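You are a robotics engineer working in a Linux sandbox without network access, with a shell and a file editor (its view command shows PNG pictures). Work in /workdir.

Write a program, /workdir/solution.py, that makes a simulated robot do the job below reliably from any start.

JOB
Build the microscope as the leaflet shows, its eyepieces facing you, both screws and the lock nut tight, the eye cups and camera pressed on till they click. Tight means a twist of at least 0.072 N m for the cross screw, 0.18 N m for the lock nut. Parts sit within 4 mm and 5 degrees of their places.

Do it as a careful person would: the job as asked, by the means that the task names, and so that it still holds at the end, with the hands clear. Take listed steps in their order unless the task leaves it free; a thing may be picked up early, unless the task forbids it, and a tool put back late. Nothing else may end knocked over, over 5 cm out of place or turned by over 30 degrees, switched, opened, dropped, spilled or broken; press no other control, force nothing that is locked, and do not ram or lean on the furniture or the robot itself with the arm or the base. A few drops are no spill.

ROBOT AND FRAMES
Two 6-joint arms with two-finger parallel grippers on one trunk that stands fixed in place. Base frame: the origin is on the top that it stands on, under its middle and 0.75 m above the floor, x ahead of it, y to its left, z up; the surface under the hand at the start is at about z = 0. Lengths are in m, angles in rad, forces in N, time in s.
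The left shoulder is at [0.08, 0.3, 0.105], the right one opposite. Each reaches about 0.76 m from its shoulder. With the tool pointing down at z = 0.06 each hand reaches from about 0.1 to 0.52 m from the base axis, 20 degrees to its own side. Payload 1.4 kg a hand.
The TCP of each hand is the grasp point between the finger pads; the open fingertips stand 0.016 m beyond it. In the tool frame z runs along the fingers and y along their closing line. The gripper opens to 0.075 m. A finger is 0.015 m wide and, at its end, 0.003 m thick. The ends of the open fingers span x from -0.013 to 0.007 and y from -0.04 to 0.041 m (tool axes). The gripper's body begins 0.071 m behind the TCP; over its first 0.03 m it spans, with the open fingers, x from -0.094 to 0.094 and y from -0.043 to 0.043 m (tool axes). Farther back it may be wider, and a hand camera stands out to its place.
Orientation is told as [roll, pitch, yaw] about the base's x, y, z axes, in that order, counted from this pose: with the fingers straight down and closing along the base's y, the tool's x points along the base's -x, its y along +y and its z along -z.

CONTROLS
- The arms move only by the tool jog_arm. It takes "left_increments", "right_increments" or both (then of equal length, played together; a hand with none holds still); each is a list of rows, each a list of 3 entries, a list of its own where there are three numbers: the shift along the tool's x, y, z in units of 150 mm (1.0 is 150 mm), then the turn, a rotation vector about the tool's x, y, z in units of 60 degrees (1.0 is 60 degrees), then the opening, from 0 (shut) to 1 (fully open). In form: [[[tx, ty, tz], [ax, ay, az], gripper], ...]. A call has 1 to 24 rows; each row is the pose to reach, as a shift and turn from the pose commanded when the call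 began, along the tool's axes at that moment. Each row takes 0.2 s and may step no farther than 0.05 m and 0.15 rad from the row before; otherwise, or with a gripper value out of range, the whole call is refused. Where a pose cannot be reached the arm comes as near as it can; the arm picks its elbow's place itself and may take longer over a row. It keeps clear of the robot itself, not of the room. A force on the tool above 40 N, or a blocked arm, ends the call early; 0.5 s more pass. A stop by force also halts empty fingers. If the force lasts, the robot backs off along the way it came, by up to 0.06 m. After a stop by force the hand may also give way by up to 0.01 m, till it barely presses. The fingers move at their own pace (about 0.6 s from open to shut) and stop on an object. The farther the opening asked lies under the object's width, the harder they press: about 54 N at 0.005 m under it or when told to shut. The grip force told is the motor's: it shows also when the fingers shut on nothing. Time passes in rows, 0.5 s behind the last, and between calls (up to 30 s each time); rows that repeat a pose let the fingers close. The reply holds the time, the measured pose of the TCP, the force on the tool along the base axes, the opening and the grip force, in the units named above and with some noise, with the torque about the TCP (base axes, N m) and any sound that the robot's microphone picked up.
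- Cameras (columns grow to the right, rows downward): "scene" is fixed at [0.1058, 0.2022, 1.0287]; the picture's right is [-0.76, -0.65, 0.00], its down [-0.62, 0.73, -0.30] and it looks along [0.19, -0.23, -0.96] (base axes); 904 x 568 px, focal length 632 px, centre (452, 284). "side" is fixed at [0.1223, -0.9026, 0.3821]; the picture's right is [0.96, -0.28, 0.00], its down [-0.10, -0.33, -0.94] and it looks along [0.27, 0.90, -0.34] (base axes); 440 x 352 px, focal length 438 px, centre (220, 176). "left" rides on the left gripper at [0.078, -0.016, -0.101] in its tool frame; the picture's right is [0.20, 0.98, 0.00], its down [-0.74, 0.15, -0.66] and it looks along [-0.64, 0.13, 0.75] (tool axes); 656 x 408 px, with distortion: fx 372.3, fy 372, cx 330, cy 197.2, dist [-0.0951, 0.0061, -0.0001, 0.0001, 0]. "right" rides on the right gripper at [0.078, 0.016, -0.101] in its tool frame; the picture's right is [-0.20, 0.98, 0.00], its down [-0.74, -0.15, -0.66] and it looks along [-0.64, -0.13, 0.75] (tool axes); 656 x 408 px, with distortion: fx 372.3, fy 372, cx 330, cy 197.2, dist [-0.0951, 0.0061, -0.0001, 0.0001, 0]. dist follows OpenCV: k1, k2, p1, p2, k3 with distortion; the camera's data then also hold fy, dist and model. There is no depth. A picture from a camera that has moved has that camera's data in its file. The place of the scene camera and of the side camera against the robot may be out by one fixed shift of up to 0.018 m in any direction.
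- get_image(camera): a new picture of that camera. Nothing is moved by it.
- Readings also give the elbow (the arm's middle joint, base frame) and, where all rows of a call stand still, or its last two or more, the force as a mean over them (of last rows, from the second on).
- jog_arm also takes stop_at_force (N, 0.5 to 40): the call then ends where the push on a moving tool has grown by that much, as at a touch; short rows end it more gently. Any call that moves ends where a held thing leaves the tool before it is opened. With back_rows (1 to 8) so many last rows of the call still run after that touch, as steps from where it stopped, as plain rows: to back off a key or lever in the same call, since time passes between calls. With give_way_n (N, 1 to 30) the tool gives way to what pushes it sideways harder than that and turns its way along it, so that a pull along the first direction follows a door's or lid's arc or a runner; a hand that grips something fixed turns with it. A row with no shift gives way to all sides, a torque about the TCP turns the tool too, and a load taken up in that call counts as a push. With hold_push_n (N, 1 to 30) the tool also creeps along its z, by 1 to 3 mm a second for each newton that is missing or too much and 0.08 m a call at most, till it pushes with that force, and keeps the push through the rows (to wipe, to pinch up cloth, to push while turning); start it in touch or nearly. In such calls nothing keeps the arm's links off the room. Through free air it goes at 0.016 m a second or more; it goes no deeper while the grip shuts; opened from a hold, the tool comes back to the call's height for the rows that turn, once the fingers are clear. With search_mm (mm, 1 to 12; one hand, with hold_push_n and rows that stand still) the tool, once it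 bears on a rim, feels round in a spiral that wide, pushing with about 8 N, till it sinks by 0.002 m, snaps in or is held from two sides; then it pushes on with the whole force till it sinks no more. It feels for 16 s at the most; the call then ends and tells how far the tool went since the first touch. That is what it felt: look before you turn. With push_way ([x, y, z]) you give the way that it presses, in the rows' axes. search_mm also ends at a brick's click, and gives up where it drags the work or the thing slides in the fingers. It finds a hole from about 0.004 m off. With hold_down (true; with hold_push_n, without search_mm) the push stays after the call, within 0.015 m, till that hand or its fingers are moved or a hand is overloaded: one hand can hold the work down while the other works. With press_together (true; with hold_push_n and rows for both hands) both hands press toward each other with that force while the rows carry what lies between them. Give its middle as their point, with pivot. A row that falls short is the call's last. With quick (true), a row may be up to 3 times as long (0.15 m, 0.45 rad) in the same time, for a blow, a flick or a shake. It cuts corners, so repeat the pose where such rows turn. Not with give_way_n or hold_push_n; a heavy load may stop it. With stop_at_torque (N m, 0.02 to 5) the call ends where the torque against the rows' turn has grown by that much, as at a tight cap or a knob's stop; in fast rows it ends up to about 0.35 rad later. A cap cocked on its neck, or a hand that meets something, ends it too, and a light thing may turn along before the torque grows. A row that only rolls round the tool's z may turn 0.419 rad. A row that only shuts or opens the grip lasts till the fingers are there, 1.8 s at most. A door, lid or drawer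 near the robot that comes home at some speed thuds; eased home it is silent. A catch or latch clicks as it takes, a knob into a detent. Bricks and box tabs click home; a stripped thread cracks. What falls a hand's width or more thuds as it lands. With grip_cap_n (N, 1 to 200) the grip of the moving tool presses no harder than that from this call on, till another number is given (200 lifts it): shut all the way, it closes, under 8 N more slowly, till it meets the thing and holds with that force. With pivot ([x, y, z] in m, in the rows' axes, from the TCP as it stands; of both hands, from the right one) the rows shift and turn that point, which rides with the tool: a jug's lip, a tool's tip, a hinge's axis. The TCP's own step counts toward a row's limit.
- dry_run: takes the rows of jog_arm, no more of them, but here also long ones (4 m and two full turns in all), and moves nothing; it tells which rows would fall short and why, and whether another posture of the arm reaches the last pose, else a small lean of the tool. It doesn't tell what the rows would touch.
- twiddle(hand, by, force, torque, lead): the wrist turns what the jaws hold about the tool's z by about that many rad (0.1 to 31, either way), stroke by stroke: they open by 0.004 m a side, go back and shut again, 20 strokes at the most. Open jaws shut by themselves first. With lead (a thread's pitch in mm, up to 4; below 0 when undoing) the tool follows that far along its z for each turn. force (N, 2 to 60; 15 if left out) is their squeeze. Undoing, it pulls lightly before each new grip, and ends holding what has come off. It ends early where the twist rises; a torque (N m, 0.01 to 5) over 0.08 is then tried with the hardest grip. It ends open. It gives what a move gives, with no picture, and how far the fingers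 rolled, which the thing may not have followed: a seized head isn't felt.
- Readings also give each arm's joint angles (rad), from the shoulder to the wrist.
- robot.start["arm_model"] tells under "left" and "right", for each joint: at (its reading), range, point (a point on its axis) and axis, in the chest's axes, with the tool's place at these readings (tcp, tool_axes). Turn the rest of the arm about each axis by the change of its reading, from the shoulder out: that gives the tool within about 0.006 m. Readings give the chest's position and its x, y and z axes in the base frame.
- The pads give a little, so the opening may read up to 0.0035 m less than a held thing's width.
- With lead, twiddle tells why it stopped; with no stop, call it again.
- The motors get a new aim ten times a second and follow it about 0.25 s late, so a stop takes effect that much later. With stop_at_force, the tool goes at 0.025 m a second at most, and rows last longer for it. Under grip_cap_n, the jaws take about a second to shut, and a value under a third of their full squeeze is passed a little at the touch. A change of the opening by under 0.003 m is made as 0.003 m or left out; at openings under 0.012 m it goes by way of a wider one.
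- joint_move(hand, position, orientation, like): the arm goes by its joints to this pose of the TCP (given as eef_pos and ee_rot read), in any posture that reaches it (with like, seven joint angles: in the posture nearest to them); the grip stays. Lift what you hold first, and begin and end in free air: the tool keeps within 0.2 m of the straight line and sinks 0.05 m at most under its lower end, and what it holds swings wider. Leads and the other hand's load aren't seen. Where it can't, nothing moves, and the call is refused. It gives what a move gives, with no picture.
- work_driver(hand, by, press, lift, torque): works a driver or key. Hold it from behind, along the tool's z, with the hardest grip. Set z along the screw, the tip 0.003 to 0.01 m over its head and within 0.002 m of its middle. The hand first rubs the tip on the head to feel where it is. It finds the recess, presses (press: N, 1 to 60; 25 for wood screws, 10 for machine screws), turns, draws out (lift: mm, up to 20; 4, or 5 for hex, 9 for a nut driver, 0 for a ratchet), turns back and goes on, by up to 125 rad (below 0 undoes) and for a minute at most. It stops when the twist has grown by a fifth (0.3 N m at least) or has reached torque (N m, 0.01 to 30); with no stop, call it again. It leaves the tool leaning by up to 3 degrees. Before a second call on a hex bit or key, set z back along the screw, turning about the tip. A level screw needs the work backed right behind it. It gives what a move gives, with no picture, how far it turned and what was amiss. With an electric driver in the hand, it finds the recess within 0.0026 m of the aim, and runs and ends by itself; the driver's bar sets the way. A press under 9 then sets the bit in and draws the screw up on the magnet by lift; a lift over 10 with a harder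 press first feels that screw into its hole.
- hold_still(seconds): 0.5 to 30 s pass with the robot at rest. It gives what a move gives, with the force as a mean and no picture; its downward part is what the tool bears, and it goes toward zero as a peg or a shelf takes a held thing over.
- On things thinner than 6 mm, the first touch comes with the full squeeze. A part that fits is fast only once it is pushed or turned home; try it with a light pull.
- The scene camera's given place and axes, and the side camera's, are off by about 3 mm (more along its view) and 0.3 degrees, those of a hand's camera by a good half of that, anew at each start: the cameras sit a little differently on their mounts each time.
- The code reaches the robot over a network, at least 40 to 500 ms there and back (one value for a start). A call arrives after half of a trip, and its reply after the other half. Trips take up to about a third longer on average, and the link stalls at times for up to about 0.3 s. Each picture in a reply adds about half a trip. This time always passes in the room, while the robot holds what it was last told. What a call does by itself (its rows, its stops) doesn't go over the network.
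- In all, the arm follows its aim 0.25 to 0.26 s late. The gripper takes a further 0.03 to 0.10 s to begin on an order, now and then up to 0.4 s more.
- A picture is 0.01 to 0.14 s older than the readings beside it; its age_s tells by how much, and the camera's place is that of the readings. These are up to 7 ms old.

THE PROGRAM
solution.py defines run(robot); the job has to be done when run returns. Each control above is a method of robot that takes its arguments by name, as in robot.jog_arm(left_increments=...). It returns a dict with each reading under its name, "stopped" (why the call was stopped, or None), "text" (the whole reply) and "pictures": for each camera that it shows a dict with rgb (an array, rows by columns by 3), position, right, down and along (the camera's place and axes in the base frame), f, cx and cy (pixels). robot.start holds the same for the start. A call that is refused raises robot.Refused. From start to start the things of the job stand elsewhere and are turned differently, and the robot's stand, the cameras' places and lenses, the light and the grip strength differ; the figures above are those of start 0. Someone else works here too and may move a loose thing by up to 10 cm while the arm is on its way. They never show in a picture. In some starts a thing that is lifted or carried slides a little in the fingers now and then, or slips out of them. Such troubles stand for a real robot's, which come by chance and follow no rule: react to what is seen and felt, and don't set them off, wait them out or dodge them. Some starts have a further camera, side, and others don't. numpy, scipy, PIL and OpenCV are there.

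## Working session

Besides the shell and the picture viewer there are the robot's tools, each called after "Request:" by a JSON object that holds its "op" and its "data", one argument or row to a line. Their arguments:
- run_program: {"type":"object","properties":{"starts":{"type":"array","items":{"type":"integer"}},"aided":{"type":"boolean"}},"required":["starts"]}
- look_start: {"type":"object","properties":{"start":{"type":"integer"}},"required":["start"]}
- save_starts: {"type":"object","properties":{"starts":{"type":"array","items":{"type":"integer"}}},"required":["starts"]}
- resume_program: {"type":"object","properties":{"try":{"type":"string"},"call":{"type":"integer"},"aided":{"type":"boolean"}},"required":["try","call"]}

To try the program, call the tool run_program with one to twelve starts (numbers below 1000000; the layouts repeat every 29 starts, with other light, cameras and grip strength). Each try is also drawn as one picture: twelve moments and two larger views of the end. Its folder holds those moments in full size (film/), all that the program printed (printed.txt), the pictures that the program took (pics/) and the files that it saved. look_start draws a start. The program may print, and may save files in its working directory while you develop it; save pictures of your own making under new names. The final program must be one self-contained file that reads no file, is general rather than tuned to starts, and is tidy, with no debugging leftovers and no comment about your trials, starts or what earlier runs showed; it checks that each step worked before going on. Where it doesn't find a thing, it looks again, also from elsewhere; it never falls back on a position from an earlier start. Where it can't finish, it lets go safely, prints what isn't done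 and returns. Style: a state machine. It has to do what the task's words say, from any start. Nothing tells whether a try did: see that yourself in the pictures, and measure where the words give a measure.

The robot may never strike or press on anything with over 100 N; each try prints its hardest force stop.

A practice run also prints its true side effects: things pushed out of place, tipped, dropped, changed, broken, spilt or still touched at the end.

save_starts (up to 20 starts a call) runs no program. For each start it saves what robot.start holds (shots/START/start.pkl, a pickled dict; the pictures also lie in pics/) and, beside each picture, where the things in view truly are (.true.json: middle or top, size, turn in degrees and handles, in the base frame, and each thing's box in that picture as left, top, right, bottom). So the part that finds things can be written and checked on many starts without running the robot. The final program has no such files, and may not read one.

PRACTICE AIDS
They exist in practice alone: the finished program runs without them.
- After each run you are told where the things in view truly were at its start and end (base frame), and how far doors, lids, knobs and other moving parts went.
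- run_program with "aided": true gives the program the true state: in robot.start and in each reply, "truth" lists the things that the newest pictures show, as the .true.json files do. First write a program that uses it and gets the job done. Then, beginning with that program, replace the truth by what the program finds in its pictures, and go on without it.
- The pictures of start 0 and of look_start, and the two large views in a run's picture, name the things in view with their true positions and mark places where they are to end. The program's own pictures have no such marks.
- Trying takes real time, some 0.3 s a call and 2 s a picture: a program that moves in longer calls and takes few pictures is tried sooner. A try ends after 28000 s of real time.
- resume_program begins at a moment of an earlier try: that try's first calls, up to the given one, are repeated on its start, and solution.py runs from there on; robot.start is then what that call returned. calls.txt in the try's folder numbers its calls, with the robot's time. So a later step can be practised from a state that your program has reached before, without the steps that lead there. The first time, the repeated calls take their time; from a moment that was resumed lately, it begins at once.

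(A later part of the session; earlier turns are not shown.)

```bash
cd /workdir; cat src/o_job.py src/n_base.py
```

```text
from n_base import *
# ---------------------------------------------------------------------------------------------
# The job, as a state machine. Each state is a method that gives the next one.

SHADING_STEP = next(step for step in STEPS if step.kind is LAMP)


class Job:
    MOST_TROUBLES, MOST_ERRANDS, MOST_TRIES = 12, 25, 4

    def __init__(self, robot):
        self.robot, self.hands = robot, Hands(robot)
        self.world = self.hands.world
        self.built, self.tries, self.undone = {"base": self.world.base}, collections.Counter(), []
        self.errand = self.trouble = None
        self.troubles = self.errands = 0
        self.state = self.survey

    @property
    def step(self):
        return next((step for step in STEPS if step.name not in self.built), None)

    @property
    def carrier(self):
        return self.built[self.step.carrier]

    @property
    def parts(self):
        """The things that may serve for the step in hand."""
        return [thing for thing in self.world.things if thing.kind is self.step.kind and thing not in self.built.values()]

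    @property
    def fitted(self):
        """The part that has been put in its place but not yet accepted."""
        return next((thing for thing in self.parts if thing.known and thing.parent is self.carrier), None)

    @property
    def askew(self):
        """The first step whose part may have spun out of line."""
        for step in STEPS:
            thing = self.built.get(step.name)
            if step.spins and thing and self.tries["straightening", step.name] < self.MOST_TRIES:
                if abs(step.offset(thing)[5]) + math.sqrt(thing.doubt(thing.parent)[5, 5]) > 3 * DEG:
                    return step
        return None

    def run(self):
        while self.state:
            try:
                self.state = self.state()
            except (Trouble, self.robot.Refused) as trouble:
                note("TROUBLE", trouble)
                self.trouble, self.troubles = trouble, self.troubles + getattr(trouble, "weight", 1)
                self.state = self.recover if self.troubles < self.MOST_TROUBLES else self.give_up
            checkpoint(self)

    def survey(self):
        self.hands.survey()
        return self.plan

    def plan(self):
        world, step = self.world, self.step
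        self.need([world.base])
        if step is FACING_STEP and not self.fitted and abs(misheading(world.base)) > 16 * DEG and self.errands < self.MOST_ERRANDS:
            return self.face
        if self.askew:
            return self.straighten
        if step is None:
            return self.finish
        if self.fitted:
            return self.check
        self.need(self.parts)
        errand = step.thread and self.errands < 4 and Turning(self.hands, step, self.carrier, self.parts[0]).clearing()
        return self.start(errand or Fetching(world, step, self.carrier).errand(self.errands < 3))

    def need(self, things):
        if not any(thing.known for thing in things):
            self.hands.find(things[:1], things[0].T[:2, 3])
            if not things[0].known:
                raise Stuck("no %s is found" % things[0].kind.name)

    def start(self, errand):
        self.errand, self.errands = errand, self.errands + 1
        if errand is None or self.errands > self.MOST_ERRANDS:
            raise Stuck("there is no way to get at the %s" % self.step.name)
        note("errand", self.step.name, errand.thing.kind.name, errand.fits, desc(errand.pick), desc(errand.goal), errand.goal.T[:2, 3])
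        return self.take

    def face(self):
        """Turns the base to face the robot, once the parts round it are cleared away."""
        facing = Facing(self.hands, self.built["column"])
        errand = facing.clearing()
        if errand:
            return self.start(errand)
        self.errands += 1
        facing.stroke()
        if abs(misheading(self.world.base)) < 16 * DEG:
            self.errands = self.troubles = 0
        return self.plan

    def take(self):
        self.hands.pick(self.errand.thing, self.errand.pick)
        return self.fit if self.errand.fits else self.set_down

    def set_down(self):
        self.hands.put(self.errand.goal)
        return self.plan

    def fit(self):
        fitting = Fitting(self.hands, self.step, self.carrier, self.errand.goal)
        fitting.insert()
        fitting.let_go()
        self.trouble = None
        return self.check

    def check(self):
        """Looks whether the part sits in its place. One that doesn't is taken off and fitted anew."""
        step, thing = self.step, self.fitted
        self.hands.examine(thing, step)
        if self.askew:
            return self.straighten
        if not step.is_home(thing):
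            thing.loosen(loosely(thing.shape, 1 * MM, np.array([2, 2, 0.1])))
            self.hands.examine(thing, step, 2)
        if not step.is_home(thing):
            thing.rise = (self.carrier.T @ step.seat)[:3, 2] * (max(step.depth - step.offset(thing)[2], 0) + HOVER)
            thing.attach(None)
            raise Trouble("the %s is not home" % step.name)
        if step.clicks and not self.world.clicked:
            return self.press
        return self.turn if step.thread else self.accept

    def press(self):
        step, thing = self.step, self.fitted
        self.tries["pressing", step.name] += 1
        if self.tries["pressing", step.name] > self.MOST_TRIES:
            self.undone.append("the click of the " + step.name)
            return self.accept
        Pressing(self.hands, step, thing).run()
        thing.loosen(spread(0.7 * MM, 0.1))
        return self.check

    def turn(self):
        Turning(self.hands, self.step, self.carrier, self.fitted).run(self.trouble is not None)
        return self.accept

    def accept(self):
        step, thing = self.step, self.fitted
        step.seat_in_belief(thing)
        self.built[step.name], self.trouble, self.troubles, self.errands = thing, None, 0, 0
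        self.world.refused.clear()
        self.tries.clear()
        for other in self.built.values() if self.step is SHADING_STEP else ():
            other.loosen(other.spin())
        return self.plan

    def straighten(self):
        step = self.askew
        thing = self.built[step.name]
        self.tries["straightening", step.name] += 1
        self.hands.examine(thing, step, 1)
        stance = abs(step.offset(thing)[5]) > 2 * DEG and turning_stance(self.world, thing, -step.offset(thing)[5])
        note("straighten", step.name, step.offset(thing), stance and desc(stance))
        if stance:
            self.hands.seize(thing, stance)
            fitting = Fitting(self.hands, step, self.built[step.carrier], stance)
            fitting.straighten()
            fitting.let_go()
            self.hands.examine(thing, step, 1)
            step.seat_in_belief(thing)
        return self.plan

    def recover(self):
        if isinstance(self.trouble, Lost):
            self.seek(self.trouble.thing)
        elif isinstance(self.trouble, Stuck):
            self.world.refused.clear()
            self.doubt_parts()
            self.hands.look_round()
        self.empty_hands()
        return self.plan

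    def doubt_parts(self):
        """Looks from near by whether the parts for the step in hand lie where they are believed to."""
        for thing in self.parts if self.step else ():
            if thing.known and thing.loose:
                view = self.hands.inspect(apply(thing.T, thing.shape.centre), lambda ray: 2 * ray[2], "right" if thing.T[1, 3] < 0.08 else "left")
                if not self.hands.vouches(view, thing):
                    self.world.doubt_in(thing)

    def seek(self, thing):
        if thing not in self.built.values() or len(self.built) == 1:
            over_seat = thing.parent and thing in self.parts and norm((inv(self.carrier.T @ self.step.seat) @ thing.T)[:2, 3]) < 0.02
            self.hands.forget(thing)
            if not (over_seat and self.hands.finds_in_seat(thing, self.step, self.carrier)):
                self.hands.find([thing], thing.T[:2, 3])

    def empty_hands(self):
        """Puts a held part back where it came from; a built one is let go where it is."""
        for arm in self.hands.arms.values():
            step = next((step for step in STEPS if arm.held and self.built.get(step.name) is arm.held), None)
            if step:
                arm.held.attach(self.built[step.carrier])
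                arm.grip(min(arm.tool.width + 7 * MM, FULL))
            elif arm.held:
                self.hands.put_away(arm, self.errand.pick)

    def give_up(self):
        for action in (self.empty_hands, self.hands.lower_and_open, self.hands.park_both):
            with contextlib.suppress(Trouble, self.robot.Refused):
                action()
        print("Stopped because %s." % self.trouble)
        return self.report

    def finish(self):
        self.hands.park_both()
        return self.report

    def report(self):
        for step in STEPS:
            if step.name not in self.built:
                self.undone.append("the " + step.name)
            elif step.spins and abs(step.offset(self.built[step.name])[5]) > 5 * DEG:
                self.undone.append("the heading of the " + step.name)
        print("Not done: %s." % ", ".join(self.undone) if self.undone else "The microscope is built.")


def run(robot):
    Job(robot).run()


def checkpoint(job):
    pass
from m_turn import *
# ---------------------------------------------------------------------------------------------
# Turning the base on the table. The column, once screwed on, is the handle.

FACING_STEP = next(step for step in STEPS if step.name == "right screw")
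BASE_RIM = np.array([(x, y, 12, 11) for x in np.linspace(-69.5, 69.5, 9) for y in np.linspace(-89.5, 89.5, 11)]) * MM


def misheading(base):
    """The turn that makes the base face the robot."""
    return (math.pi / 2 - yaw_of(base.T)) % (2 * math.pi) - math.pi


class Facing:
    LIFT = 7

    def __init__(self, hands, column):
        self.hands, self.world, self.base, self.column = hands, hands.world, hands.world.base, column
        self.loose = self.world.movable()
        self.planner = Planner(self.world, column, self.loose + self.world.built())
        options = [(self.cost(poses), poses) for poses in self.courses()]
        cost, self.poses = min(options, key=lambda option: option[0])
        self.stance, self.count = max(self.holds(), key=lambda hold: hold[1] + 0.05 * hold[0].grip.lean - hold[0].cost, default=(None, 0))
        note("facing", cost, len(self.poses), self.count, self.stance and desc(self.stance))
        if cost == math.inf or self.count < min(4, len(self.poses)):
            raise Stuck("there is no room to turn the base")

    def courses(self):
        """Lists of poses by which the base first slides, then turns."""
        T, angle = self.base.T, misheading(self.base)
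        for x in (0.32, 0.34, 0.36, np.clip(T[0, 3], 0.31, 0.37)):
            for dy in (0, -0.02, 0.02, -0.04, 0.04):
                way = np.array([x - T[0, 3], dy, 0])
                slid = [pose(way * s) @ T for s in np.linspace(0, 1, round(norm(way) / 0.01) + 1)]
                for turn in [angle] + [angle - math.copysign(2 * math.pi, angle)] * (abs(angle) > 2.5):
                    yield slid + [slid[-1] @ rz(a) for a in np.linspace(0, turn, int(abs(turn) / 0.08) + 2)[1:]]

    def swept(self, poses):
        return np.vstack([moved(T, BASE_RIM) for T in poses[::-2]])

    def cost(self, poses):
        balls = self.swept(poses)
        room = min(self.world.table.distances(balls[:, :3] + UP * 0.015).min() - 0.011,
                   *(shape.distance(apply(inv(T), balls[:, :3])).min() - 0.011 for shape, T in self.planner.others + ROBOT))
        return math.inf if room < 6 * MM else sum(touches(thing, balls, 0.012) for thing in self.loose) + 0.05 * len(poses) + 0.03 / room

    def holds(self):
        """The stances at the column with nearly level fingers, each with the number of poses that the hand can follow."""
        near, back = Planner(self.world, self.column, self.loose), inv(self.base.T)

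        def free(stance, T):
            return self.planner.allows(stance, [T @ back @ X for X in stance.poses[-4::3]])

        for hand in HANDS:
            for grip in (grip for grip in near.grips if grip.lean > 40 and grip.T[2, 3] < 0.1):
                for option in near.reaches(hand, self.column.T, grip, UP * MM):
                    stance = near.stance(hand, self.column.T, grip, UP * MM, [option])
                    if stance:
                        yield stance.against(self.column), next((k for k, T in enumerate(self.poses) if not free(stance, T)), len(self.poses))

    def clearing(self):
        """An errand that takes a part out of the way of the base or the hand, if one is in it."""
        tool, held = self.world.tools[self.stance.hand], self.column.local @ self.stance.grip.T
        balls = np.vstack([self.swept(self.poses)] + [tool.balls(tool.rough_joints(T @ held), self.stance.opening) for T in self.poses[:self.count:2]])
        things = [thing for thing in self.loose if touches(thing, balls, 0.01)]
        errand = removal(self.world, things, balls)
        if things and not errand:
            raise Stuck("there is no room to turn the base")
        return errand

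    def stroke(self):
        """Takes the base as far along its course as the hand can go, bearing a part of its weight."""
        base, seat = self.base, self.column.local
        arm = self.hands.seize(self.column, self.stance)
        self.column.reset(base, seat, self.column.play)
        held, way = inv(base.T) @ arm.tool.T, base.T[:3, :3].T @ self.stance.way
        poses = [between(A, B, s) for A, B in zip(self.poses, self.poses[1:self.count]) for s in (0.5, 1)]
        rows = [arm.command(T @ held, UP * min(2 + 2 * k, self.LIFT)) for k, T in enumerate(self.poses[:1] * 2 + poses)]
        arm.play(rows + rows[-1:])
        note("base turned", arm.tool.width, arm.force, np.array(arm.reply[arm.hand + "_wrist_torque"]), twist(inv(self.poses[self.count - 1] @ held) @ arm.tool.T))
        T = arm.tool.T @ inv(held)
        base.put(shift(*T[:2, 3], 0) @ rz(yaw_of(T)), 4 * MM, 4)
        arm.glide([base.T @ held] * 2)
        arm.grip(self.stance.opening)
        arm.glide([pose(base.T[:3, :3] @ way * self.stance.standoff) @ arm.tool.T], 8 * MM)
        self.hands.look(arm.hand)
        view = self.hands.inspect(base.T[:3, 3], lambda ray: ray[2], arm.hand, (0.3, 0.35, 0.26))
        if not view.shows(base):
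            self.world.seek(view, base, self.poses[:self.count], base.nudged())
        if not view.shows(base):
            raise Lost(base)
```

```bash
cd /workdir; cat src/k_hands.py src/j_arm.py
```

```text
from j_arm import *
# ---------------------------------------------------------------------------------------------
# Looking, picking and putting.

POSTURES = [rz(heading * DEG) @ ry(-lean * DEG) @ DOWN @ rz(roll * DEG)
            for heading in range(0, 360, 20) for lean in (0, 15, 30, 45) for roll in (0, 45, -45, 90, -90, 135, -135, 180)
            if lean or not roll]
LOOKOUTS = np.array([(0.5, 0.3), (0.2, 0.3), (0.18, 0.1), (0.45, 0.1), (0.47, -0.12), (0.17, -0.1), (0.18, -0.29), (0.48, -0.3)])


class Hands:
    def __init__(self, robot):
        self.robot, self.world = robot, World(robot.start)
        self.arms = {hand: Arm(robot, self.world, hand) for hand in HANDS}

    def look(self, camera, steady=None):
        reply = self.robot.get_image(camera=camera)
        data = reply["pictures"][camera]
        self.world.listen(reply)
        if camera in self.arms:
            self.arms[camera].read_picture(data)
        view = self.world.follow(self.world.view(data, camera), steady)
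        for thing in self.world.built():
            if thing.spins and view.lacks(thing):
                self.world.seek(view, thing, [thing.local @ rz(a * DEG) for a in (-6, 6, -14, 14, -24, 24, -36, 36)], thing.spin())
        return view

    def look_at_load(self, arm, steady=False):
        """Looks at the held thing, which may have slid or swung between the pads."""
        thing, spot = arm.held, arm.grasp.spot
        view, size = self.look(arm.hand, thing if steady else None), min(thing.shape.radius, 0.035)
        if view.quality.get(thing, 1.0) < (SEEN if steady else 0.55) and thing.kind is not SCREW:
            down, A = -arm.tool.T[2, :3] * (1, 0, 1), adjoint(inv(thing.local) @ pose(spot))
            poses = [pose(down * drop * size) @ about(spot, ry(angle * DEG)) @ thing.local
                     for drop in (0, 0.25, 0.5) for angle in (0, -12, 12, -24, 24)]
            self.world.seek(view, thing, poses, A @ spread(np.array([0.12 * size, 0.5 * MM, 0.12 * size]), np.array([3, 5, 3])) @ A.T)
        return view

    def park(self, hand):
        arm = self.arms[hand]
        if np.abs(arm.tool.q - PARK[hand]).max() > 0.1:
            arm.travel(PARK[hand], FULL, self.world.unknown_height())

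    def park_both(self):
        for hand in sorted(HANDS, key=lambda hand: -norm(self.arms[hand].tool.q - PARK[hand])):
            self.park(hand)

    def use(self, hand):
        self.park(OTHER[hand])
        return self.arms[hand]

    def viewpoint(self, hand, point, distances, wish, floor=0.0):
        """Joints at which the hand's camera looks at a point. wish gives a cost for the line of sight."""
        tool, options = self.world.tools[hand], []
        space = Space(self.world, hand, [(t.shape, t.T) for t in self.world.known()], True, floor)
        ray = MOUNT[hand][:3, :3] @ unit(np.array([0, -0.18, 1]))
        for k, distance in enumerate(distances):
            for R in POSTURES:
                T = pose(point) @ R @ pose(-MOUNT[hand][:3, 3] - ray * distance)
                q = tool.rough_joints(T) if T[2, 3] > floor + 0.03 else None
                if joint_room(q) > 0.1 and not self.world.refuses(hand, q):
                    options.append((wish(R[:3, :3] @ ray) + 0.15 * norm(q - tool.q) + 0.2 * k, len(options), q))
        return next((q for _, _, q in sorted(options)[:150] if min(space.gaps(q, FULL)) > 0.02), None)

    def inspect(self, point, wish, hand="right", distances=(0.17, 0.21, 0.26)):
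        """Looks at a point from near by with a hand's camera."""
        q = self.viewpoint(hand, point, distances, wish)
        if q is not None:
            self.use(hand).travel(q, FULL)
        return self.look(hand)

    def search(self, camera, fallen=False):
        search = Search(self.world, self.look(camera))
        search.run(fallen)
        return search.strangers

    def search_at(self, point, distance, slant=(0, 0), fallen=False):
        """Searches round a point of the table with a hand's camera. Gives the places of what it can't name."""
        floor, sight = self.world.unknown_height(), unit(np.r_[slant, -1.0])
        for hand in HANDS if point[1] < 0.08 else HANDS[::-1]:
            q = self.viewpoint(hand, np.r_[point[:2], 0], distance + np.arange(4) * 0.05, lambda ray: angle_between(ray, sight), floor)
            if q is not None:
                self.use(hand).travel(q, FULL, floor)
                return self.search(hand, fallen)
        return []

    def survey(self):
        """Looks over the whole table."""
        for camera in ("scene", *HANDS):
            search = Search(self.world, self.world.follow(self.world.view(self.robot.start["pictures"][camera], camera)))
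            search.run()
        for hand, arm in self.arms.items():
            arm.play(joint_rows(hand, arm.tool.q, arm.tool.q - (0, 0.4, 0, 0, 0, 0)))
            self.park(hand)
        self.search("scene")
        self.find([self.world.base], np.array([0.35, -0.3]))
        self.look_round()

    def look_round(self):
        for point in self.lookouts():
            self.search_at(point, 0.3)
        self.find(self.world.things[:-3], self.world.base.T[:2, 3])

    def lookouts(self):
        base = self.world.base
        return np.clip(LOOKOUTS + (0, base.T[1, 3] if base.known else -0.25), -0.75, 0.6)

    def find(self, things, near):
        """Searches round a place, then wherever something unnamed lies, from new sides till the things are found."""
        for distance, slant in ((0.26, (0, 0)), (0.2, (0.5, -0.4)), (0.24, (0.3, 0.7))):
            if all(thing.known for thing in things):
                return
            strangers, seen = self.search_at(near, distance, slant, True), [near]
            if not all(thing.known for thing in things):
                self.park_both()
                strangers += self.search("scene", True) + [thing.T[:3, 3] for thing in self.world.doubtful()]
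            while not all(thing.known for thing in things):
                places = [(norm(p[:2] - near) + cost, p[:2]) for group, cost in ((strangers, 0), (self.lookouts(), 0.3)) for p in group
                          if min(norm(p[:2] - other) for other in seen) > 0.07 and -0.02 < p[0] < 0.7]
                if not places:
                    break
                seen.append(min(places, key=lambda place: place[0])[1])
                strangers += self.search_at(seen[-1], distance, slant, True)

    def forget(self, thing):
        """Takes a thing to be somewhere on the table near where it was. A hand that had it opens."""
        arm = next((arm for arm in self.arms.values() if arm.held is thing), None)
        thing.attach(None)
        self.world.doubt_in(thing)
        if arm:
            arm.tool.load = 0.0
            arm.grip(min(arm.holding + 7 * MM, FULL))

    def examine(self, thing, step, skipped=0):
        """Looks at a fitted part till it has been seen well, first from where the hand is unless that is skipped. Tells how well.

        The height of a shallow part shows only from the side."""
        middle, best = apply(thing.T, thing.shape.centre), 0.0
        hand = max(HANDS, key=lambda hand: norm(self.arms[hand].tool.q - PARK[hand]))
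        for other in (thing, thing.parent):
            other.loosen(other.spin() / 4)
        wishes = (None, lambda ray: abs(ray[2] + (0.7 if step.spins else 0.3)), lambda ray: abs(ray[2] + 0.8) + abs(ray[1] - 0.4),
                  lambda ray: abs(ray[2] + 0.5) + abs(ray[1] + 0.6))
        for k, wish in list(enumerate(wishes))[skipped:]:
            view = self.inspect(middle, wish) if wish else self.look(hand)
            if k and not view.shows(thing):
                poses = [step.seat @ shift(0, 0, z) @ rz(angle * DEG) for z in np.arange(0, step.depth + 5 * MM, 8 * MM)
                         for angle in ((0, -12, 12, -24, 24) if step.spins else (0,))]
                self.world.seek(view, thing, poses, thing.nudged())
            best = max(best, view.quality.get(thing, 0.0))
            note("result", view.quality.get(thing), view.amount.get(thing), step.offset(thing), np.sqrt(np.diag(thing.doubt(thing.parent))))
            if view.shows(thing) and (k or step.depth > 5 * MM):
                break
        if best < 0.3:
            raise Lost(thing)
        return best

    def finds_in_seat(self, thing, step, carrier):
        """Whether a part that was lost over its seat has dropped into it."""
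        step.place(thing, carrier)
        with contextlib.suppress(Lost):
            if self.examine(thing, step, 1) > 0.6:
                return True
        self.forget(thing)
        return False

    def vouches(self, view, thing):
        """Whether a near view shows a thing where it is believed to be. A screw is easily mistaken, so it is checked anew."""
        if thing.kind is SCREW and thing.loose and thing in view.quality:
            search = Search(self.world, view)
            if search.maps is not None:
                search.review(thing)
        return thing.known and view.shows(thing)

    def pick(self, thing, stance):
        arm = self.seize(thing, stance)
        arm.tool.load = thing.kind.mass
        arm.glide([pose(thing.rise) @ arm.tool.T], 5 * MM)

    def seize(self, thing, stance):
        """Shuts the fingers on a thing. One that the coming hand sees badly is first checked from above."""
        arm, grip, middle = self.use(stance.hand), stance.grip.T, apply(stance.T, thing.shape.centre)
        thing.relabel(min((thing.T @ turn for turn in thing.kind.turns), key=lambda T: norm(T - stance.T)))

        def goal(back):
            return pose(stance.way * back) @ thing.T @ grip

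        def check_place():
            if np.linalg.norm(apply(thing.T, thing.kind.skin) - apply(stance.T, thing.kind.skin), axis=1).max() > 8 * MM:
                raise Trouble("the %s has moved" % thing.kind.name)

        def seen(checked):
            view = self.look(arm.hand, thing if checked else None)
            found = view.quality.get(thing, 1.0) > 0.2 if checked else self.vouches(view, thing)
            check_place()
            return found

        def reach(back, tolerance):
            arm.settle(goal(back), tolerance)
            if norm((goal(back) - arm.tool.T)[:3, 3]) > tolerance + 3 * MM:
                self.world.refused.append((arm.hand, arm.joints_for(goal(0))))
                arm.glide([goal(stance.standoff)])
                raise Trouble("the hand does not come to the %s" % thing.kind.name)

        grazing = unit((goal(0) @ MOUNT[arm.hand])[:3, 3] - middle)[2] < 0.45
        for checked in (True,) if grazing else (False, True):
            if checked and not self.vouches(self.inspect(middle, lambda ray: 2 * ray[2], arm.hand), thing):
                raise Lost(thing)
            check_place()
            arm.travel(arm.joints_for(goal(stance.standoff)), stance.opening)
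            if seen(checked):
                break
            if checked or not thing.known:
                raise Lost(thing)
        reach(stance.standoff, 2 * MM)
        arm.glide([goal(14 * MM)])
        seen(True)
        reach(14 * MM, 1 * MM)
        arm.glide([goal(0)], 5 * MM)
        reach(0, 0.7 * MM)
        width = arm.grip(stance.grip.squash and stance.grip.width - stance.grip.squash, 200)
        note("grip", thing.kind.name, width, twist(inv(goal(0)) @ arm.tool.T))
        if abs(width - stance.grip.width + 1.5 * MM) > 3.5 * MM:
            arm.grip(stance.opening)
            arm.glide([goal(stance.standoff)])
            raise Lost(thing)
        self.clasp(arm, thing, stance.grip)
        return arm

    def clasp(self, arm, thing, grip):
        """Takes in that the closing fingers have centred the thing and squared it to themselves."""
        thing.attach(arm.tool)
        A = adjoint(inv(thing.local))
        thing.loosen(A @ spread(np.array([0.3, 3, 0.3]) * MM, np.array([2, 0.5, 2])) @ A.T)
        axes = np.eye(6)[[1, 3, 5]]
        arm.tool.measure(thing, axes @ twist(thing.local @ grip.T), np.diag([0.3 * MM, 0.5 * DEG, 0.5 * DEG]) ** 2, axes)
        arm.grasp, arm.holding = grip, arm.tool.width

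    def release(self, arm, stance, parent):
        thing = arm.held
        thing.attach(parent)
        arm.tool.load = 0.0
        arm.grip(stance.opening)
        return thing

    def withdraw(self, arm, stance):
        T = arm.tool.T
        arm.glide([pose(stance.way * 8 * MM) @ T], 4 * MM)
        arm.glide([pose(stance.way * stance.standoff) @ T])

    def put(self, stance):
        """Sets the held thing down on the table."""
        arm = self.arms[stance.hand]
        thing = arm.held

        def goal(height):
            return pose(UP * height) @ stance.T @ inv(thing.local)

        arm.travel(arm.joints_for(goal(HOVER)))
        self.look_at_load(arm)
        note("load", thing.kind.name, twist(thing.local @ stance.grip.T))
        arm.settle(goal(HOVER), 2 * MM)
        arm.glide([goal(4 * MM), goal(-1.5 * MM)], 4 * MM)
        note("put", thing.kind.name, twist(inv(stance.T) @ thing.T))
        miss = apply(thing.T - stance.T, thing.shape.centre)
        if miss[2] > 4 * MM or norm(miss[:2]) > 12 * MM:
            self.world.table.shun(apply(stance.T, thing.shape.centre))
            arm.glide([pose(UP * HOVER) @ arm.tool.T], 5 * MM)
            raise Trouble("the %s does not come down on the table" % thing.kind.name)
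        self.release(arm, stance, None)
        thing.put(shift(*(thing.T - stance.T)[:2, 3], 0) @ stance.T, 1.5 * MM, 2 if thing.kind.folds else 0.1)
        self.withdraw(arm, stance)
        self.look(arm.hand)

    def put_away(self, arm, pick):
        """Sets the held thing down, as it now lies in the fingers, on a free spot near where it came from."""
        planner, pick = Planner(self.world, arm.held), copy.copy(pick)
        pick.grip = arm.grasp.shifted(inv(arm.held.local))
        errand = planner.transfer([pick], planner.spots(pick.T[:3, 3]))
        if errand is None:
            raise Stuck("there is no place to put the %s down" % arm.held.kind.name)
        self.put(errand.goal)

    def lower_and_open(self):
        """The last resort: a held thing is lowered till it rests on something, and let go."""
        for arm in self.arms.values():
            if arm.held:
                drop = apply(arm.held.T, arm.held.kind.skin)[:, 2].min()
                arm.glide([shift(0, 0, -drop) @ arm.tool.T], 5 * MM, stop_at_force=10)
                self.forget(arm.held)
from i_plan import *
# ---------------------------------------------------------------------------------------------
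# Moving an arm. Goals are true poses of the tool; what is sent is in terms of its readings.

FULL = 75 * MM


class Trouble(Exception):
    """Something has not gone as planned."""

    weight = 1


class Stuck(Trouble):
    """No way to go on is found among the things as they are believed to stand."""

    weight = 4


class Lost(Trouble):
    """A thing is not where it was believed to be."""

    def __init__(self, thing):
        super().__init__("the %s is not in its place" % thing.kind.name)
        self.thing = thing


class Arm:
    def __init__(self, robot, world, hand):
        self.robot, self.world, self.hand, self.tool = robot, world, hand, world.tools[hand]
        self.aim = self.told = told_pose(robot.start, hand)
        self.opening, self.cap, self.reply, self.holding = FULL, 200, robot.start, 0.0
        self.lead, self.camera_offsets, self.grasp = np.zeros(6), [], None
        self.read_picture(robot.start["pictures"][hand])

    def read_picture(self, data):
        """A picture's camera data are a newer reading of the pose, with a small fixed offset."""
        T = camera_pose(data) @ inv(MOUNT[self.hand])
        self.camera_offsets.append(T[:3, 3] - told_pose(self.reply, self.hand)[:3, 3])
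        self.told = pose(-np.median(self.camera_offsets, 0)) @ T
        self.tool.read(self.told)

    @property
    def held(self):
        return next((thing for thing in self.world.known() if thing.parent is self.tool), None)

    @property
    def force(self):
        return np.array(self.reply[self.hand + "_wrist_force"])

    def play(self, goals, **options):
        """Sends poses as rows, and tells whether all of them were played."""
        poses = [self.aim]
        for T in goals:
            x = twist(inv(poses[-1]) @ T)
            n = int(max(norm(x[:3]) / 0.045, norm(x[3:]) / 0.14)) + 1
            poses += [poses[-1] @ nudge(x * (i + 1) / n) for i in range(n)]
        for k in range(1, len(poses), 20):
            steps = [twist(inv(self.aim) @ T) for T in poses[k:k + 20]]
            rows = [[(x[:3] / 0.15).tolist(), (x[3:] / (60 * DEG)).tolist(), self.opening / FULL] for x in steps]
            self.reply = self.robot.jog_arm(**{self.hand + "_increments": rows}, **options)
            azimuths = np.array([wrist_azimuth(self.hand, T) for T in poses[k:k + 20]])
            swings = [a for a in azimuths[-1] - azimuths if abs(a) > 0.6 * DEG]
            self.aim, self.told = poses[k:k + 20][-1], told_pose(self.reply, self.hand)
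            self.tool.read(self.told, swings[-1] if swings else 0.0)
            self.tool.width = self.reply[self.hand + "_gripper_width"]
            self.world.listen(self.reply)
            if self.held and self.tool.width < self.holding - 4 * MM:
                self.aim = self.told
                raise Lost(self.held)
            if self.reply["stopped"] or "out of reach" in self.reply["text"] or "would meet" in self.reply["text"]:
                self.aim = self.told
                return False
        return True

    def joints_for(self, T):
        q = self.tool.joints_for(T)
        if joint_room(q) < -0.03:
            raise Trouble("the %s arm does not reach" % self.hand)
        return q

    def command(self, T, push=None):
        """The pose to ask for so that the tool truly comes to T, and there pushes with the fingertips if it is to."""
        q = self.joints_for(T)
        X = forward(self.hand, q if push is None else np.clip(q + self.tool.leading(q, FINGERTIP, push), JOINT_LOW, JOINT_HIGH))
        return pose(X[:3, 3] + self.lead[:3], rotation(self.lead[3:]) @ X[:3, :3])

    def glide(self, goals, pace=0.01, **options):
        """Goes along straight lines through the goals, by pace metres a row."""
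        poses = []
        for start, T in zip([self.tool.T] + goals, goals):
            x = twist(inv(start) @ T)
            n = int(max(norm(x[:3]) / pace, norm(x[3:]) / min(10 * pace, 0.12))) + 1
            poses += [self.command(between(start, T, (k + 1) / n)) for k in range(n)]
        return self.play(poses, **options)

    def settle(self, T, tolerance, point=(0, 0, 0), axis=UP):
        """Creeps to T till a point of the tool is within tolerance of its place there, and less nearly along an axis.

        Small shifts come out more exactly than turns do, so the tool is turned only where it has to be.
        Where something holds it up, it doesn't push on."""
        tries = []
        for _ in range(8):
            q, place = self.joints_for(T), apply(self.told, point)
            X = forward(self.hand, q)
            error, turn = apply(X, point) - place, rotvec(X[:3, :3] @ self.told[:3, :3].T)
            turn = 0.8 * turn * (norm(turn) > 0.5 * DEG + 5 * tolerance)
            if norm(error - 0.5 * axis * (axis @ error)) < tolerance and not turn.any() or norm(self.aim[:3, 3] - X[:3, 3]) > 0.025:
                break
            tries.append((norm(error), self.aim))
            if len(tries) > 2 and 1 * MM < tries[-1][0] > 0.6 * tries[-3][0]:
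                note("   held up", error * 1000)
                self.play([tries[-3][1]])
                break
            swing = wrist_azimuth(self.hand, pose(error) @ self.told) - self.tool.q[0]
            q[0] += (self.tool.slack + math.copysign(Tool.PLAY, swing)) * (abs(swing) > 0.04 * DEG)
            self.play([pose(apply(forward(self.hand, q), point) - place) @ about(place, nudge(np.r_[0, 0, 0, turn])) @ self.aim])
        self.keep_aim(T)

    def keep_aim(self, T):
        """Takes the present command as the one that brings the tool to T."""
        X = forward(self.hand, self.joints_for(T))
        self.lead = np.r_[self.aim[:3, 3] - X[:3, 3], rotvec(self.aim[:3, :3] @ X[:3, :3].T)]

    def travel(self, q, opening=None, floor=0.0):
        """Goes to these joint readings on a path that is clear of everything."""
        held = self.held
        space = Space(self.world, self.hand, [(t.shape, t.T) for t in self.world.known() if t is not held], floor=floor)
        if held:
            path = space.path(self.tool.q, q, self.tool.width, apply(held.local, held.kind.skin))
        else:
            self.opening = self.opening if opening is None else opening
            path = space.path(self.tool.q, q, max(self.opening, self.tool.width))
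        if path is None:
            self.world.refused.append((self.hand, q))
            raise Trouble("the %s arm finds no free path" % self.hand)
        poses, start = [], inverse(self.hand, self.aim)
        for a, b in zip([self.tool.q if start is None else start] + path, path):
            poses += joint_rows(self.hand, a, b)
        self.lead = np.zeros(6)
        if not self.play(poses) and np.abs(self.tool.q - q).max() > 0.06:
            self.world.refused.append((self.hand, q))
            raise Trouble("the %s arm was stopped on its way" % self.hand)
        self.aim = between(self.aim, self.told, 0.25)

    def grip(self, opening, cap=None, then=(), **options):
        """Opens or shuts the fingers, then goes on through some poses. Gives the width."""
        self.opening = opening
        if cap is not None and cap != self.cap:
            self.cap = options["grip_cap_n"] = cap
        self.play([self.aim, *then], **options)
        return self.tool.width


def joint_rows(hand, a, b):
    """Tool poses along a line of joint angles, with a gentle start and end."""
    frames = [forward(hand, a + (b - a) * s) for s in np.linspace(0, 1, 13)]
    steps = np.array([twist(inv(A) @ B) for A, B in zip(frames, frames[1:])])
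    rows = 12 * max(np.linalg.norm(steps[:, :3], axis=1).max() / 0.04, np.linalg.norm(steps[:, 3:], axis=1).max() / 0.125)
    speeds = np.r_[0.25, 0.6, np.ones(max(math.ceil(rows - 1.7), 0)), 0.55, 0.22, 0.08] if rows > 0.35 else np.ones(1)
    return [forward(hand, a + (b - a) * s) for s in np.cumsum(speeds) / speeds.sum()]
```

```bash
cd /workdir; cat src/l_fit.py src/m_turn.py
```

```text
from k_hands import *
# ---------------------------------------------------------------------------------------------
# Fitting a held part into or over its seat.


class Fitting:
    ASIDE = np.array([(0, 0), (0, 0), (0.9, 0), (-0.9, 0), (0, 0.9), (0, -0.9), (0, 0)]) * MM

    def __init__(self, hands, step, carrier, stance):
        self.hands, self.world, self.step, self.carrier, self.stance = hands, hands.world, step, carrier, stance
        self.arm = hands.arms[stance.hand]
        self.thing, self.view = self.arm.held, None
        self.seat = step.seat @ min(step.kind.turns, key=lambda turn: norm(carrier.T @ step.seat @ turn - stance.T))

    @property
    def axis(self):
        return (self.carrier.T @ self.seat)[:3, 2]

    def goal(self, height, aside=(0, 0)):
        return self.carrier.T @ self.seat @ shift(*aside, height) @ ry(self.step.tilt) @ inv(self.thing.local)

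    def offset(self):
        return twist(inv(self.carrier.T @ self.seat) @ self.thing.T)

    def look(self):
        """Near its seat, a part's shadow may be taken for it."""
        self.view = self.hands.look_at_load(self.arm, True)

    def slipped(self):
        slip = twist(self.thing.local @ self.stance.grip.T)
        return norm(slip[:3]) > 7 * MM or abs(slip[4]) > 12 * DEG

    def look_in_touch(self):
        """The wrist bends under a load, and the part may slide in the fingers."""
        tool = self.arm.tool
        tool.loosen(40 * tool.wobble())
        self.thing.loosen(loosely(self.thing.shape, 0.4 * MM, 0.7))
        self.carrier.loosen(self.carrier.play / 2)
        self.look()
        tool.loosen(40 * tool.wobble())

    def is_below(self, height):
        """Whether the part is seen to be in line with its seat and lower than a height."""
        self.look_in_touch()
        offset = self.offset()
        note("seen", offset - [0, 0, self.step.depth, 0, 0, 0], self.arm.force, height * 1000)
        strayed = self.carrier.spins and (self.view.lacks(self.carrier, 0.35) or offset[2] < -4 * MM)
        return offset[2] < height and norm(offset[:2]) < 4 * MM and not strayed

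    def insert(self):
        arm, step = self.arm, self.step
        self.world.clicked = False
        arm.travel(arm.joints_for(self.goal(step.depth + HOVER)))
        view = self.hands.look_at_load(arm)
        note("load", self.thing.kind.name, view.quality.get(self.thing, 0.0), twist(self.thing.local @ self.stance.grip.T))
        if not view.lacks(self.thing, 0.3) and not self.slipped():
            arm.settle(self.goal(step.depth + HOVER), 2 * MM, self.thing.local[:3, 3], self.axis)
            if step.tilt:
                return self.dip()
            free = arm.force
            for attempt, aside in enumerate(self.ASIDE):
                self.hover(aside)
                if (arm.force - free) @ self.axis > 11:
                    break
                if self.enter(attempt) and self.slide():
                    return
                self.back_off(9 * MM)
                if self.slipped():
                    break
            self.back_off(HOVER)
        if self.slipped():
            raise Trouble("the %s has slid in the fingers" % step.name)
        self.world.refused.append((arm.hand, arm.tool.q))
        raise Trouble("the %s does not go in" % step.name)

    def back_off(self, height):
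        self.arm.glide([pose(self.axis * max(self.step.depth + height - self.offset()[2], height / 2)) @ self.arm.tool.T], 4 * MM)
        self.look_in_touch()

    def hover(self, aside):
        arm, depth = self.arm, self.step.depth
        arm.glide([self.goal(depth + 5 * MM, aside)], 4 * MM)
        for k in range(3):
            self.look()
            if k and norm(self.offset()[:2] - aside) < 0.45 * MM:
                break
            arm.settle(self.goal(depth + 2.7 * MM, aside), 0.3 * MM, self.thing.local[:3, 3], self.axis)
        note("hover", self.offset(), np.sqrt(np.diag(self.thing.doubt(self.carrier))), arm.force)

    def dip(self):
        """Dips the low edge of a flat part into its seat and pushes it against the seat's wall, which centres it."""
        self.hover(np.array([-2.5, 0]) * MM)
        self.arm.keep_aim(self.arm.tool.T)
        self.arm.glide([self.goal(self.step.depth + z * MM, (x * MM, 0)) for x, z in ((-2.5, -0.3), (0, -1.3), (3, -2.5))], 1 * MM)
        self.look_in_touch()
        note("dipped", self.offset(), self.arm.force)

    def enter(self, attempt):
        """Brings the part's end into the seat. A part that stops on the rim is moved round on it, unless the seat would spin."""
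        arm, step = self.arm, self.step
        way = min(step.depth - step.short, 5 * MM)
        arm.keep_aim(arm.tool.T)
        arm.glide([pose(self.axis * (step.depth - way - 2 * MM - self.offset()[2])) @ arm.tool.T], 1.5 * MM)
        note("probe", self.offset() - [0, 0, step.depth, 0, 0, 0], arm.force)
        height = step.depth - 0.65 * way
        if self.is_below(height):
            return True
        if self.carrier.spins and self.axis[2] < 0.9 or self.stance.grip.squash:
            return False
        self.wiggle(2 * MM)
        if self.is_below(height):
            return True
        if self.stance.grip.T[2, 3] < 45 * MM and step.depth > 10.5 * MM or attempt > 4:
            self.feel_round(3)
            return self.is_below(height)
        return False

    def wiggle(self, radius):
        """Moves the part round in small circles under the light push that it has."""
        arm, (x, y) = self.arm, (self.carrier.T @ self.seat)[:3, :2].T
        turns = [(radius * min(k / 6, 1, (19 - k) / 2), k * math.pi / 4) for k in range(1, 20)]
        arm.play([pose(r * (x * math.cos(a) + y * math.sin(a))) @ arm.aim for r, a in turns])
        note("wiggled")

    def feel_round(self, millimetres):
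        arm = self.arm
        arm.play([arm.aim] * 2, hold_push_n=6, push_way=(arm.aim[:3, :3].T @ -self.axis).tolist(), search_mm=millimetres)
        arm.aim = arm.told

    def slide(self):
        """Takes the part the rest of the way, and tells whether it got there. A long seat guides the part by itself."""
        arm, step = self.arm, self.step
        while self.offset()[2] > step.short + 0.018:
            height = self.offset()[2]
            arm.glide([pose(-self.axis * min(0.03, height - step.short - 0.008)) @ arm.tool.T], 6 * MM)
            self.look_in_touch()
            note("slid", self.offset(), arm.force)
            if self.offset()[2] > height - 5 * MM:
                return height < min(0.045, step.depth - 0.02)
        if step.depth > 0.03:
            arm.glide([pose(-self.axis * (self.offset()[2] + 2 * MM)) @ arm.tool.T], 3 * MM)
            self.look_in_touch()
            return True
        if self.offset()[2] > step.short + 8 * MM:
            arm.glide([self.goal(step.short + 5 * MM)], 3 * MM)
            if not self.is_below(step.short + 9 * MM):
                return False
        arm.glide([self.goal(step.short - 2 * MM)], 3 * MM)
        return self.is_below(step.short + (5 * MM if step.clicks else 2.5 * MM))

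    def straighten(self):
        """Turns a part that is in its seat to the right heading."""
        for _ in range(3):
            place = apply(self.thing.T, (0, 0, 0))
            self.arm.glide([about(place, nudge(np.r_[0, 0, 0, -self.axis * self.offset()[5]])) @ self.arm.tool.T], 2 * MM)
            self.arm.keep_aim(self.arm.tool.T)
            self.look_in_touch()
            note("straightened", self.offset(), self.arm.force)
            if abs(self.offset()[5]) < 1 * DEG:
                break

    def let_go(self):
        """A part that spins would be turned by a wrist that springs back, so the hand first eases off."""
        arm, step = self.arm, self.step
        if step.spins:
            arm.glide([pose(self.axis * 0.5 * MM) @ arm.tool.T])
        self.hands.release(arm, self.stance, self.carrier)
        step.place(self.thing, self.carrier)
        self.hands.withdraw(arm, self.stance)


class Pressing:
    """Presses a part that sits on the head home with the fingertips."""

    OPENING, FORCES = 26 * MM, (5, 9, 13, 17, 21, 25, 29)

    def __init__(self, hands, step, thing):
        self.hands, self.step, self.thing = hands, step, thing
        stances = Planner(hands.world, thing).in_place()
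        if not stances:
            raise Stuck("no hand has room to press the %s" % step.name)
        stance = min(stances, key=lambda stance: stance.cost + 10 * max(0.05 - self.room(stance), 0))
        note("pressing", desc(stance), self.room(stance))
        self.arm = hands.use(stance.hand)
        thing.relabel(stance.T)
        corners = apply(stance.grip.T, TIP_CORNERS)
        tip = np.average(corners, 0, np.exp(-corners[:, 2] / MM))
        self.touch = pose(UP * thing.shape.high[2] - tip) @ stance.grip.T

    def room(self, stance):
        """How far the command stays from the joints' limits in a firm push."""
        tool = self.hands.world.tools[stance.hand]
        q = tool.rough_joints(stance.T @ shift(0, 0, 0.015) @ stance.grip.T)
        return -1.0 if q is None else joint_room(q + tool.leading(q, FINGERTIP, -24 * stance.T[:3, 2]))

    def goal(self, height):
        return self.thing.T @ shift(0, 0, height) @ self.touch

    def look(self):
        tool, head = self.arm.tool, self.thing.parent
        tool.loosen(40 * tool.wobble())
        head.loosen(head.play / 2)
        self.hands.look(self.arm.hand)

    def run(self):
        """The fingertips creep ahead under the push, so each new try starts farther back."""
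        arm, creep = self.arm, np.zeros(3)
        arm.travel(arm.joints_for(self.goal(HOVER + 8 * MM)), self.OPENING)
        for _ in range(3):
            aside = -creep * min(1, 11 * MM / (norm(creep) + 1e-9))
            for height, tolerance in ((12 * MM, 1.5 * MM), (4 * MM, 0.7 * MM)):
                self.hands.look(arm.hand)
                arm.glide([pose(aside) @ self.goal(height)], 5 * MM)
                arm.settle(pose(aside) @ self.goal(height), tolerance, FINGERTIP, self.thing.T[:3, 2])
            creep = self.push(aside) - aside
            if self.hands.world.clicked or norm(creep) < 6 * MM:
                break
        arm.glide([self.goal(HOVER + 8 * MM)])

    def push(self, aside):
        """Pushes harder and harder till the click is heard, and tells where on the part the fingertips were then.

        The push aims at the head's axis, or the head would spin."""
        arm, world = self.arm, self.hands.world
        start, axis, place = pose(aside) @ self.goal(-1 * MM), self.thing.T[:3, 2], self.thing.T[:3, 3]
        inward = unit((self.thing.parent.T[:3, 3] - apply(start, FINGERTIP)) * (1, 1, 0))
        way, against, pushes = inward * norm(axis[:2]) - UP * axis[2], np.zeros(3), []
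        for force in self.FORCES:
            pushes += [arm.command(pose(against) @ start, way * (force - less)) for less in (4, 2, 0)]
            going = arm.play(pushes[-3:] + pushes[-1:] * 2)
            self.look()
            drift, spot = self.thing.T[:3, 3] - place, apply(arm.tool.T - self.goal(0), FINGERTIP)
            drift, spot = (v - axis * (axis @ v) for v in (drift, spot))
            against -= 0.7 * drift
            note("pressed", force, self.step.offset(self.thing), drift * 1000, spot * 1000, arm.force)
            if world.clicked or not going or max(norm(drift), norm(spot)) > 10 * MM:
                break
        arm.play(pushes[::-2] + [arm.command(pose(axis * height) @ start) for height in (0, 4 * MM, 10 * MM, 15 * MM)])
        return spot
from l_fit import *
# ---------------------------------------------------------------------------------------------
# Running a screw or a nut down. The tool can't stand upright over either, so the leaning hand
# pinches the head and swings round the thread's axis, stroke by stroke. Its pads are the clutch.


class Swing:
    """A way to hold a head, and the angles round its axis between which the hand is free to go."""

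    def __init__(self, hand, lean, flip):
        self.hand, self.lean, self.flip, self.first, self.last = hand, lean, flip, 0.0, 0.0

    @property
    def middle(self):
        return (self.first + self.last) / 2

    @property
    def size(self):
        return self.first - self.last

    def shortened(self, size):
        swing, half = copy.copy(self), min(size, self.size) / 2
        swing.first, swing.last = self.middle + half, self.middle - half
        return swing


class Turning:
    def __init__(self, hands, step, carrier, thing):
        self.hands, self.step, self.carrier, self.thing = hands, step, carrier, thing
        self.head, self.thread = step.kind.shape.solids[-1], step.thread
        self.opening = 2 * self.head.outer[0] + 6 * MM
        self.arm = None

    def goal(self, swing, angle, height):
        """The tool's pose, with the fingers' lowest corner on the axis, for a head that stands so high."""
        corner = self.head.T[2, 3] - self.head.height + max(height, 0) + self.thread.over
        return (self.carrier.T @ self.step.seat @ rz(angle) @ shift(0, 0, corner)
                @ ry(-swing.lean) @ DOWN @ rz(swing.flip) @ mm(6 if swing.flip else -7, 0, -16))

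    def plan(self, ignored=()):
        """The swing that is longest, and easy on the joints."""
        planner, angles, options = Planner(self.hands.world, self.thing, ignored), np.arange(360, 0, -4) * DEG, []

        def free(swing, angle):
            poses = [self.goal(swing, angle, height) for height in (2 * MM, self.thread.travel + 8 * MM)]
            return (all(planner.strain(swing.hand, T) < math.inf for T in poses)
                    and planner.crowding(swing.hand, poses, self.opening + 7 * MM) < math.inf)

        for swing in [Swing(hand, lean * DEG, flip) for hand in HANDS for lean in (*LEANS[1:-1], 15, 54) for flip in (0, math.pi)]:
            marks = [free(swing, angle) for angle in angles] * 2
            count, k = max(((marks[k:k + 30] + [False]).index(False), k) for k in range(len(angles)))
            swing.first, swing.last = angles[k], angles[k] - (count - 1) * 4 * DEG
            options.append((count * (1 if swing.hand == "right" else 0.7) - 3 * swing.lean, swing))
        return max(options, key=lambda option: option[0])[1]

    def clearing(self):
        """An errand that takes a part away, if the swing is short and would be clearly longer for it."""
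        world = self.hands.world
        loose, now = world.movable(), self.plan()
        swing = now if now.size > 22 * DEG else self.plan(loose)
        note("swing", now.size / DEG, swing.size / DEG)
        if swing.size - now.size < 10 * DEG:
            return None
        tool = world.tools[swing.hand]
        balls = np.vstack([tool.balls(tool.rough_joints(self.goal(swing, angle, 2 * MM)), self.opening + 7 * MM)
                           for angle in np.linspace(swing.first, swing.last, 8)])
        return removal(world, [thing for thing in loose if thing is not self.thing and touches(thing, balls, BODY_GAP)], balls)

    def approach(self, swing, height):
        """Brings the open fingers to the head, at the start of the swing."""
        arm, middle = self.arm, swing.middle
        arm.travel(arm.joints_for(self.goal(swing, middle, height + HOVER)), self.opening)
        for level, tolerance in ((height + 9 * MM, 1 * MM), (max(height, 4 * MM), 0.6 * MM)):
            self.hands.look(arm.hand, self.thing)
            arm.glide([self.goal(swing, middle, level)], 3 * MM)
            arm.settle(self.goal(swing, middle, level), tolerance, FINGERTIP)
        arm.glide([self.goal(swing, angle, height) for angle in np.linspace(middle, swing.first, 6)], 0.012)

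    def rows(self, swing, height, push=0.0):
        angles = np.linspace(swing.first, swing.last, int(swing.size / 0.135) + 2)
        return [self.arm.command(shift(0, 0, -push * (angle < swing.first)) @ self.goal(swing, angle, height)) for angle in angles]

    def holds_head(self):
        return abs(self.arm.tool.width - 2 * self.head.outer[0]) < 2.5 * MM

    def stroke(self, swing, height, push):
        """Pinches the head, swings ahead, lets go and swings back. Tells whether it "turned", "stopped" or "missed"."""
        arm, rows, lead = self.arm, self.rows(swing, height, push), self.arm.lead
        arm.grip(0, self.thread.squeeze, rows[1:], stop_at_torque=self.thread.twist)
        stopped, held = arm.reply["stopped"], self.holds_head()
        note("  stroke", height * 1e3, arm.tool.width, arm.force, np.array(arm.reply[arm.hand + "_wrist_torque"]), twist(inv(self.goal(swing, swing.last, height)) @ arm.tool.T))
        reached = min(range(len(rows)), key=lambda k: norm(rows[k] - arm.aim))
        arm.grip(self.opening, then=rows[max(reached - 1, 0)::-1])
        error = apply(self.goal(swing, swing.first, height), FINGERTIP) - apply(arm.tool.T, FINGERTIP)
        arm.lead = np.clip(lead + np.r_[0.3 * error[:2], np.zeros(4)], -0.02, 0.02)
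        if not held or norm(error) > 4 * MM or stopped and "torque" not in stopped:
            note("  missed", held, error * 1e3, stopped)
            return "missed"
        return "stopped" if stopped else "turned"

    def leave(self, swing, height):
        self.thing.reset(self.carrier, self.step.seat @ shift(0, 0, max(height, 0)), spread(np.array([0.1, 0.1, 1.5]) * MM, 0.1))
        self.arm.glide([self.goal(swing, swing.first, height + 7 * MM), self.goal(swing, swing.middle, height + HOVER)], 6 * MM)

    def run_down(self, swing, height):
        """Turns till two strokes running meet the twist or one misses. Gives the head's height and whether it was the twist."""
        each, results = 1.1 * swing.size / (2 * math.pi) * self.thread.pitch, []
        self.approach(swing, height)
        while "missed" not in results and results[-2:] != ["stopped"] * 2 and len(results) < 40:
            results.append(self.stroke(swing, height, 1.5 * MM * (height > self.thread.travel - 3 * each)))
            height = max(height - each * (results[-1] == "turned"), 0.0)
        self.leave(swing, height)
        return height, results[-2:] == ["stopped"] * 2

    def pull_tight(self, swing):
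        """Lets the pads slip on the head in two short strokes, and tells whether they had hold of it."""
        arm, held = self.arm, []
        swing = swing.shortened(24 * DEG)
        self.approach(swing, 0.0)
        rows, lead = self.rows(swing, 0.0), arm.lead
        for _ in range(2):
            arm.grip(0, self.thread.squeeze)
            held.append(self.holds_head() and arm.play(rows[1:]))
            note("  firm", held[-1], arm.tool.width, arm.force, np.array(arm.reply[arm.hand + "_wrist_torque"]), twist(inv(self.goal(swing, swing.last, 0)) @ arm.tool.T))
            arm.grip(self.opening, then=rows[-2::-1] if held[-1] else rows[:1])
        arm.lead = lead
        self.leave(swing, 0.0)
        return any(held)

    def run(self, again):
        """Runs the head down till it meets the twist and is seen to be down, then pulls it tight."""
        swing = self.plan()
        if swing.size < 10 * DEG:
            raise Stuck("no hand has room to turn the %s" % self.step.name)
        self.arm = self.hands.use(swing.hand)
        height = float(np.clip(self.step.offset(self.thing)[2], 0, self.thread.travel)) if again else self.thread.travel
        for _ in range(10):
            height, met = self.run_down(swing, height)
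            if met:
                self.hands.examine(self.thing, self.step, 1)
                height = float(np.clip(self.step.offset(self.thing)[2], 0, self.thread.travel))
                if height < 1.8 * MM and self.pull_tight(swing):
                    return
        raise Trouble("the %s does not get tight" % self.step.name)
```

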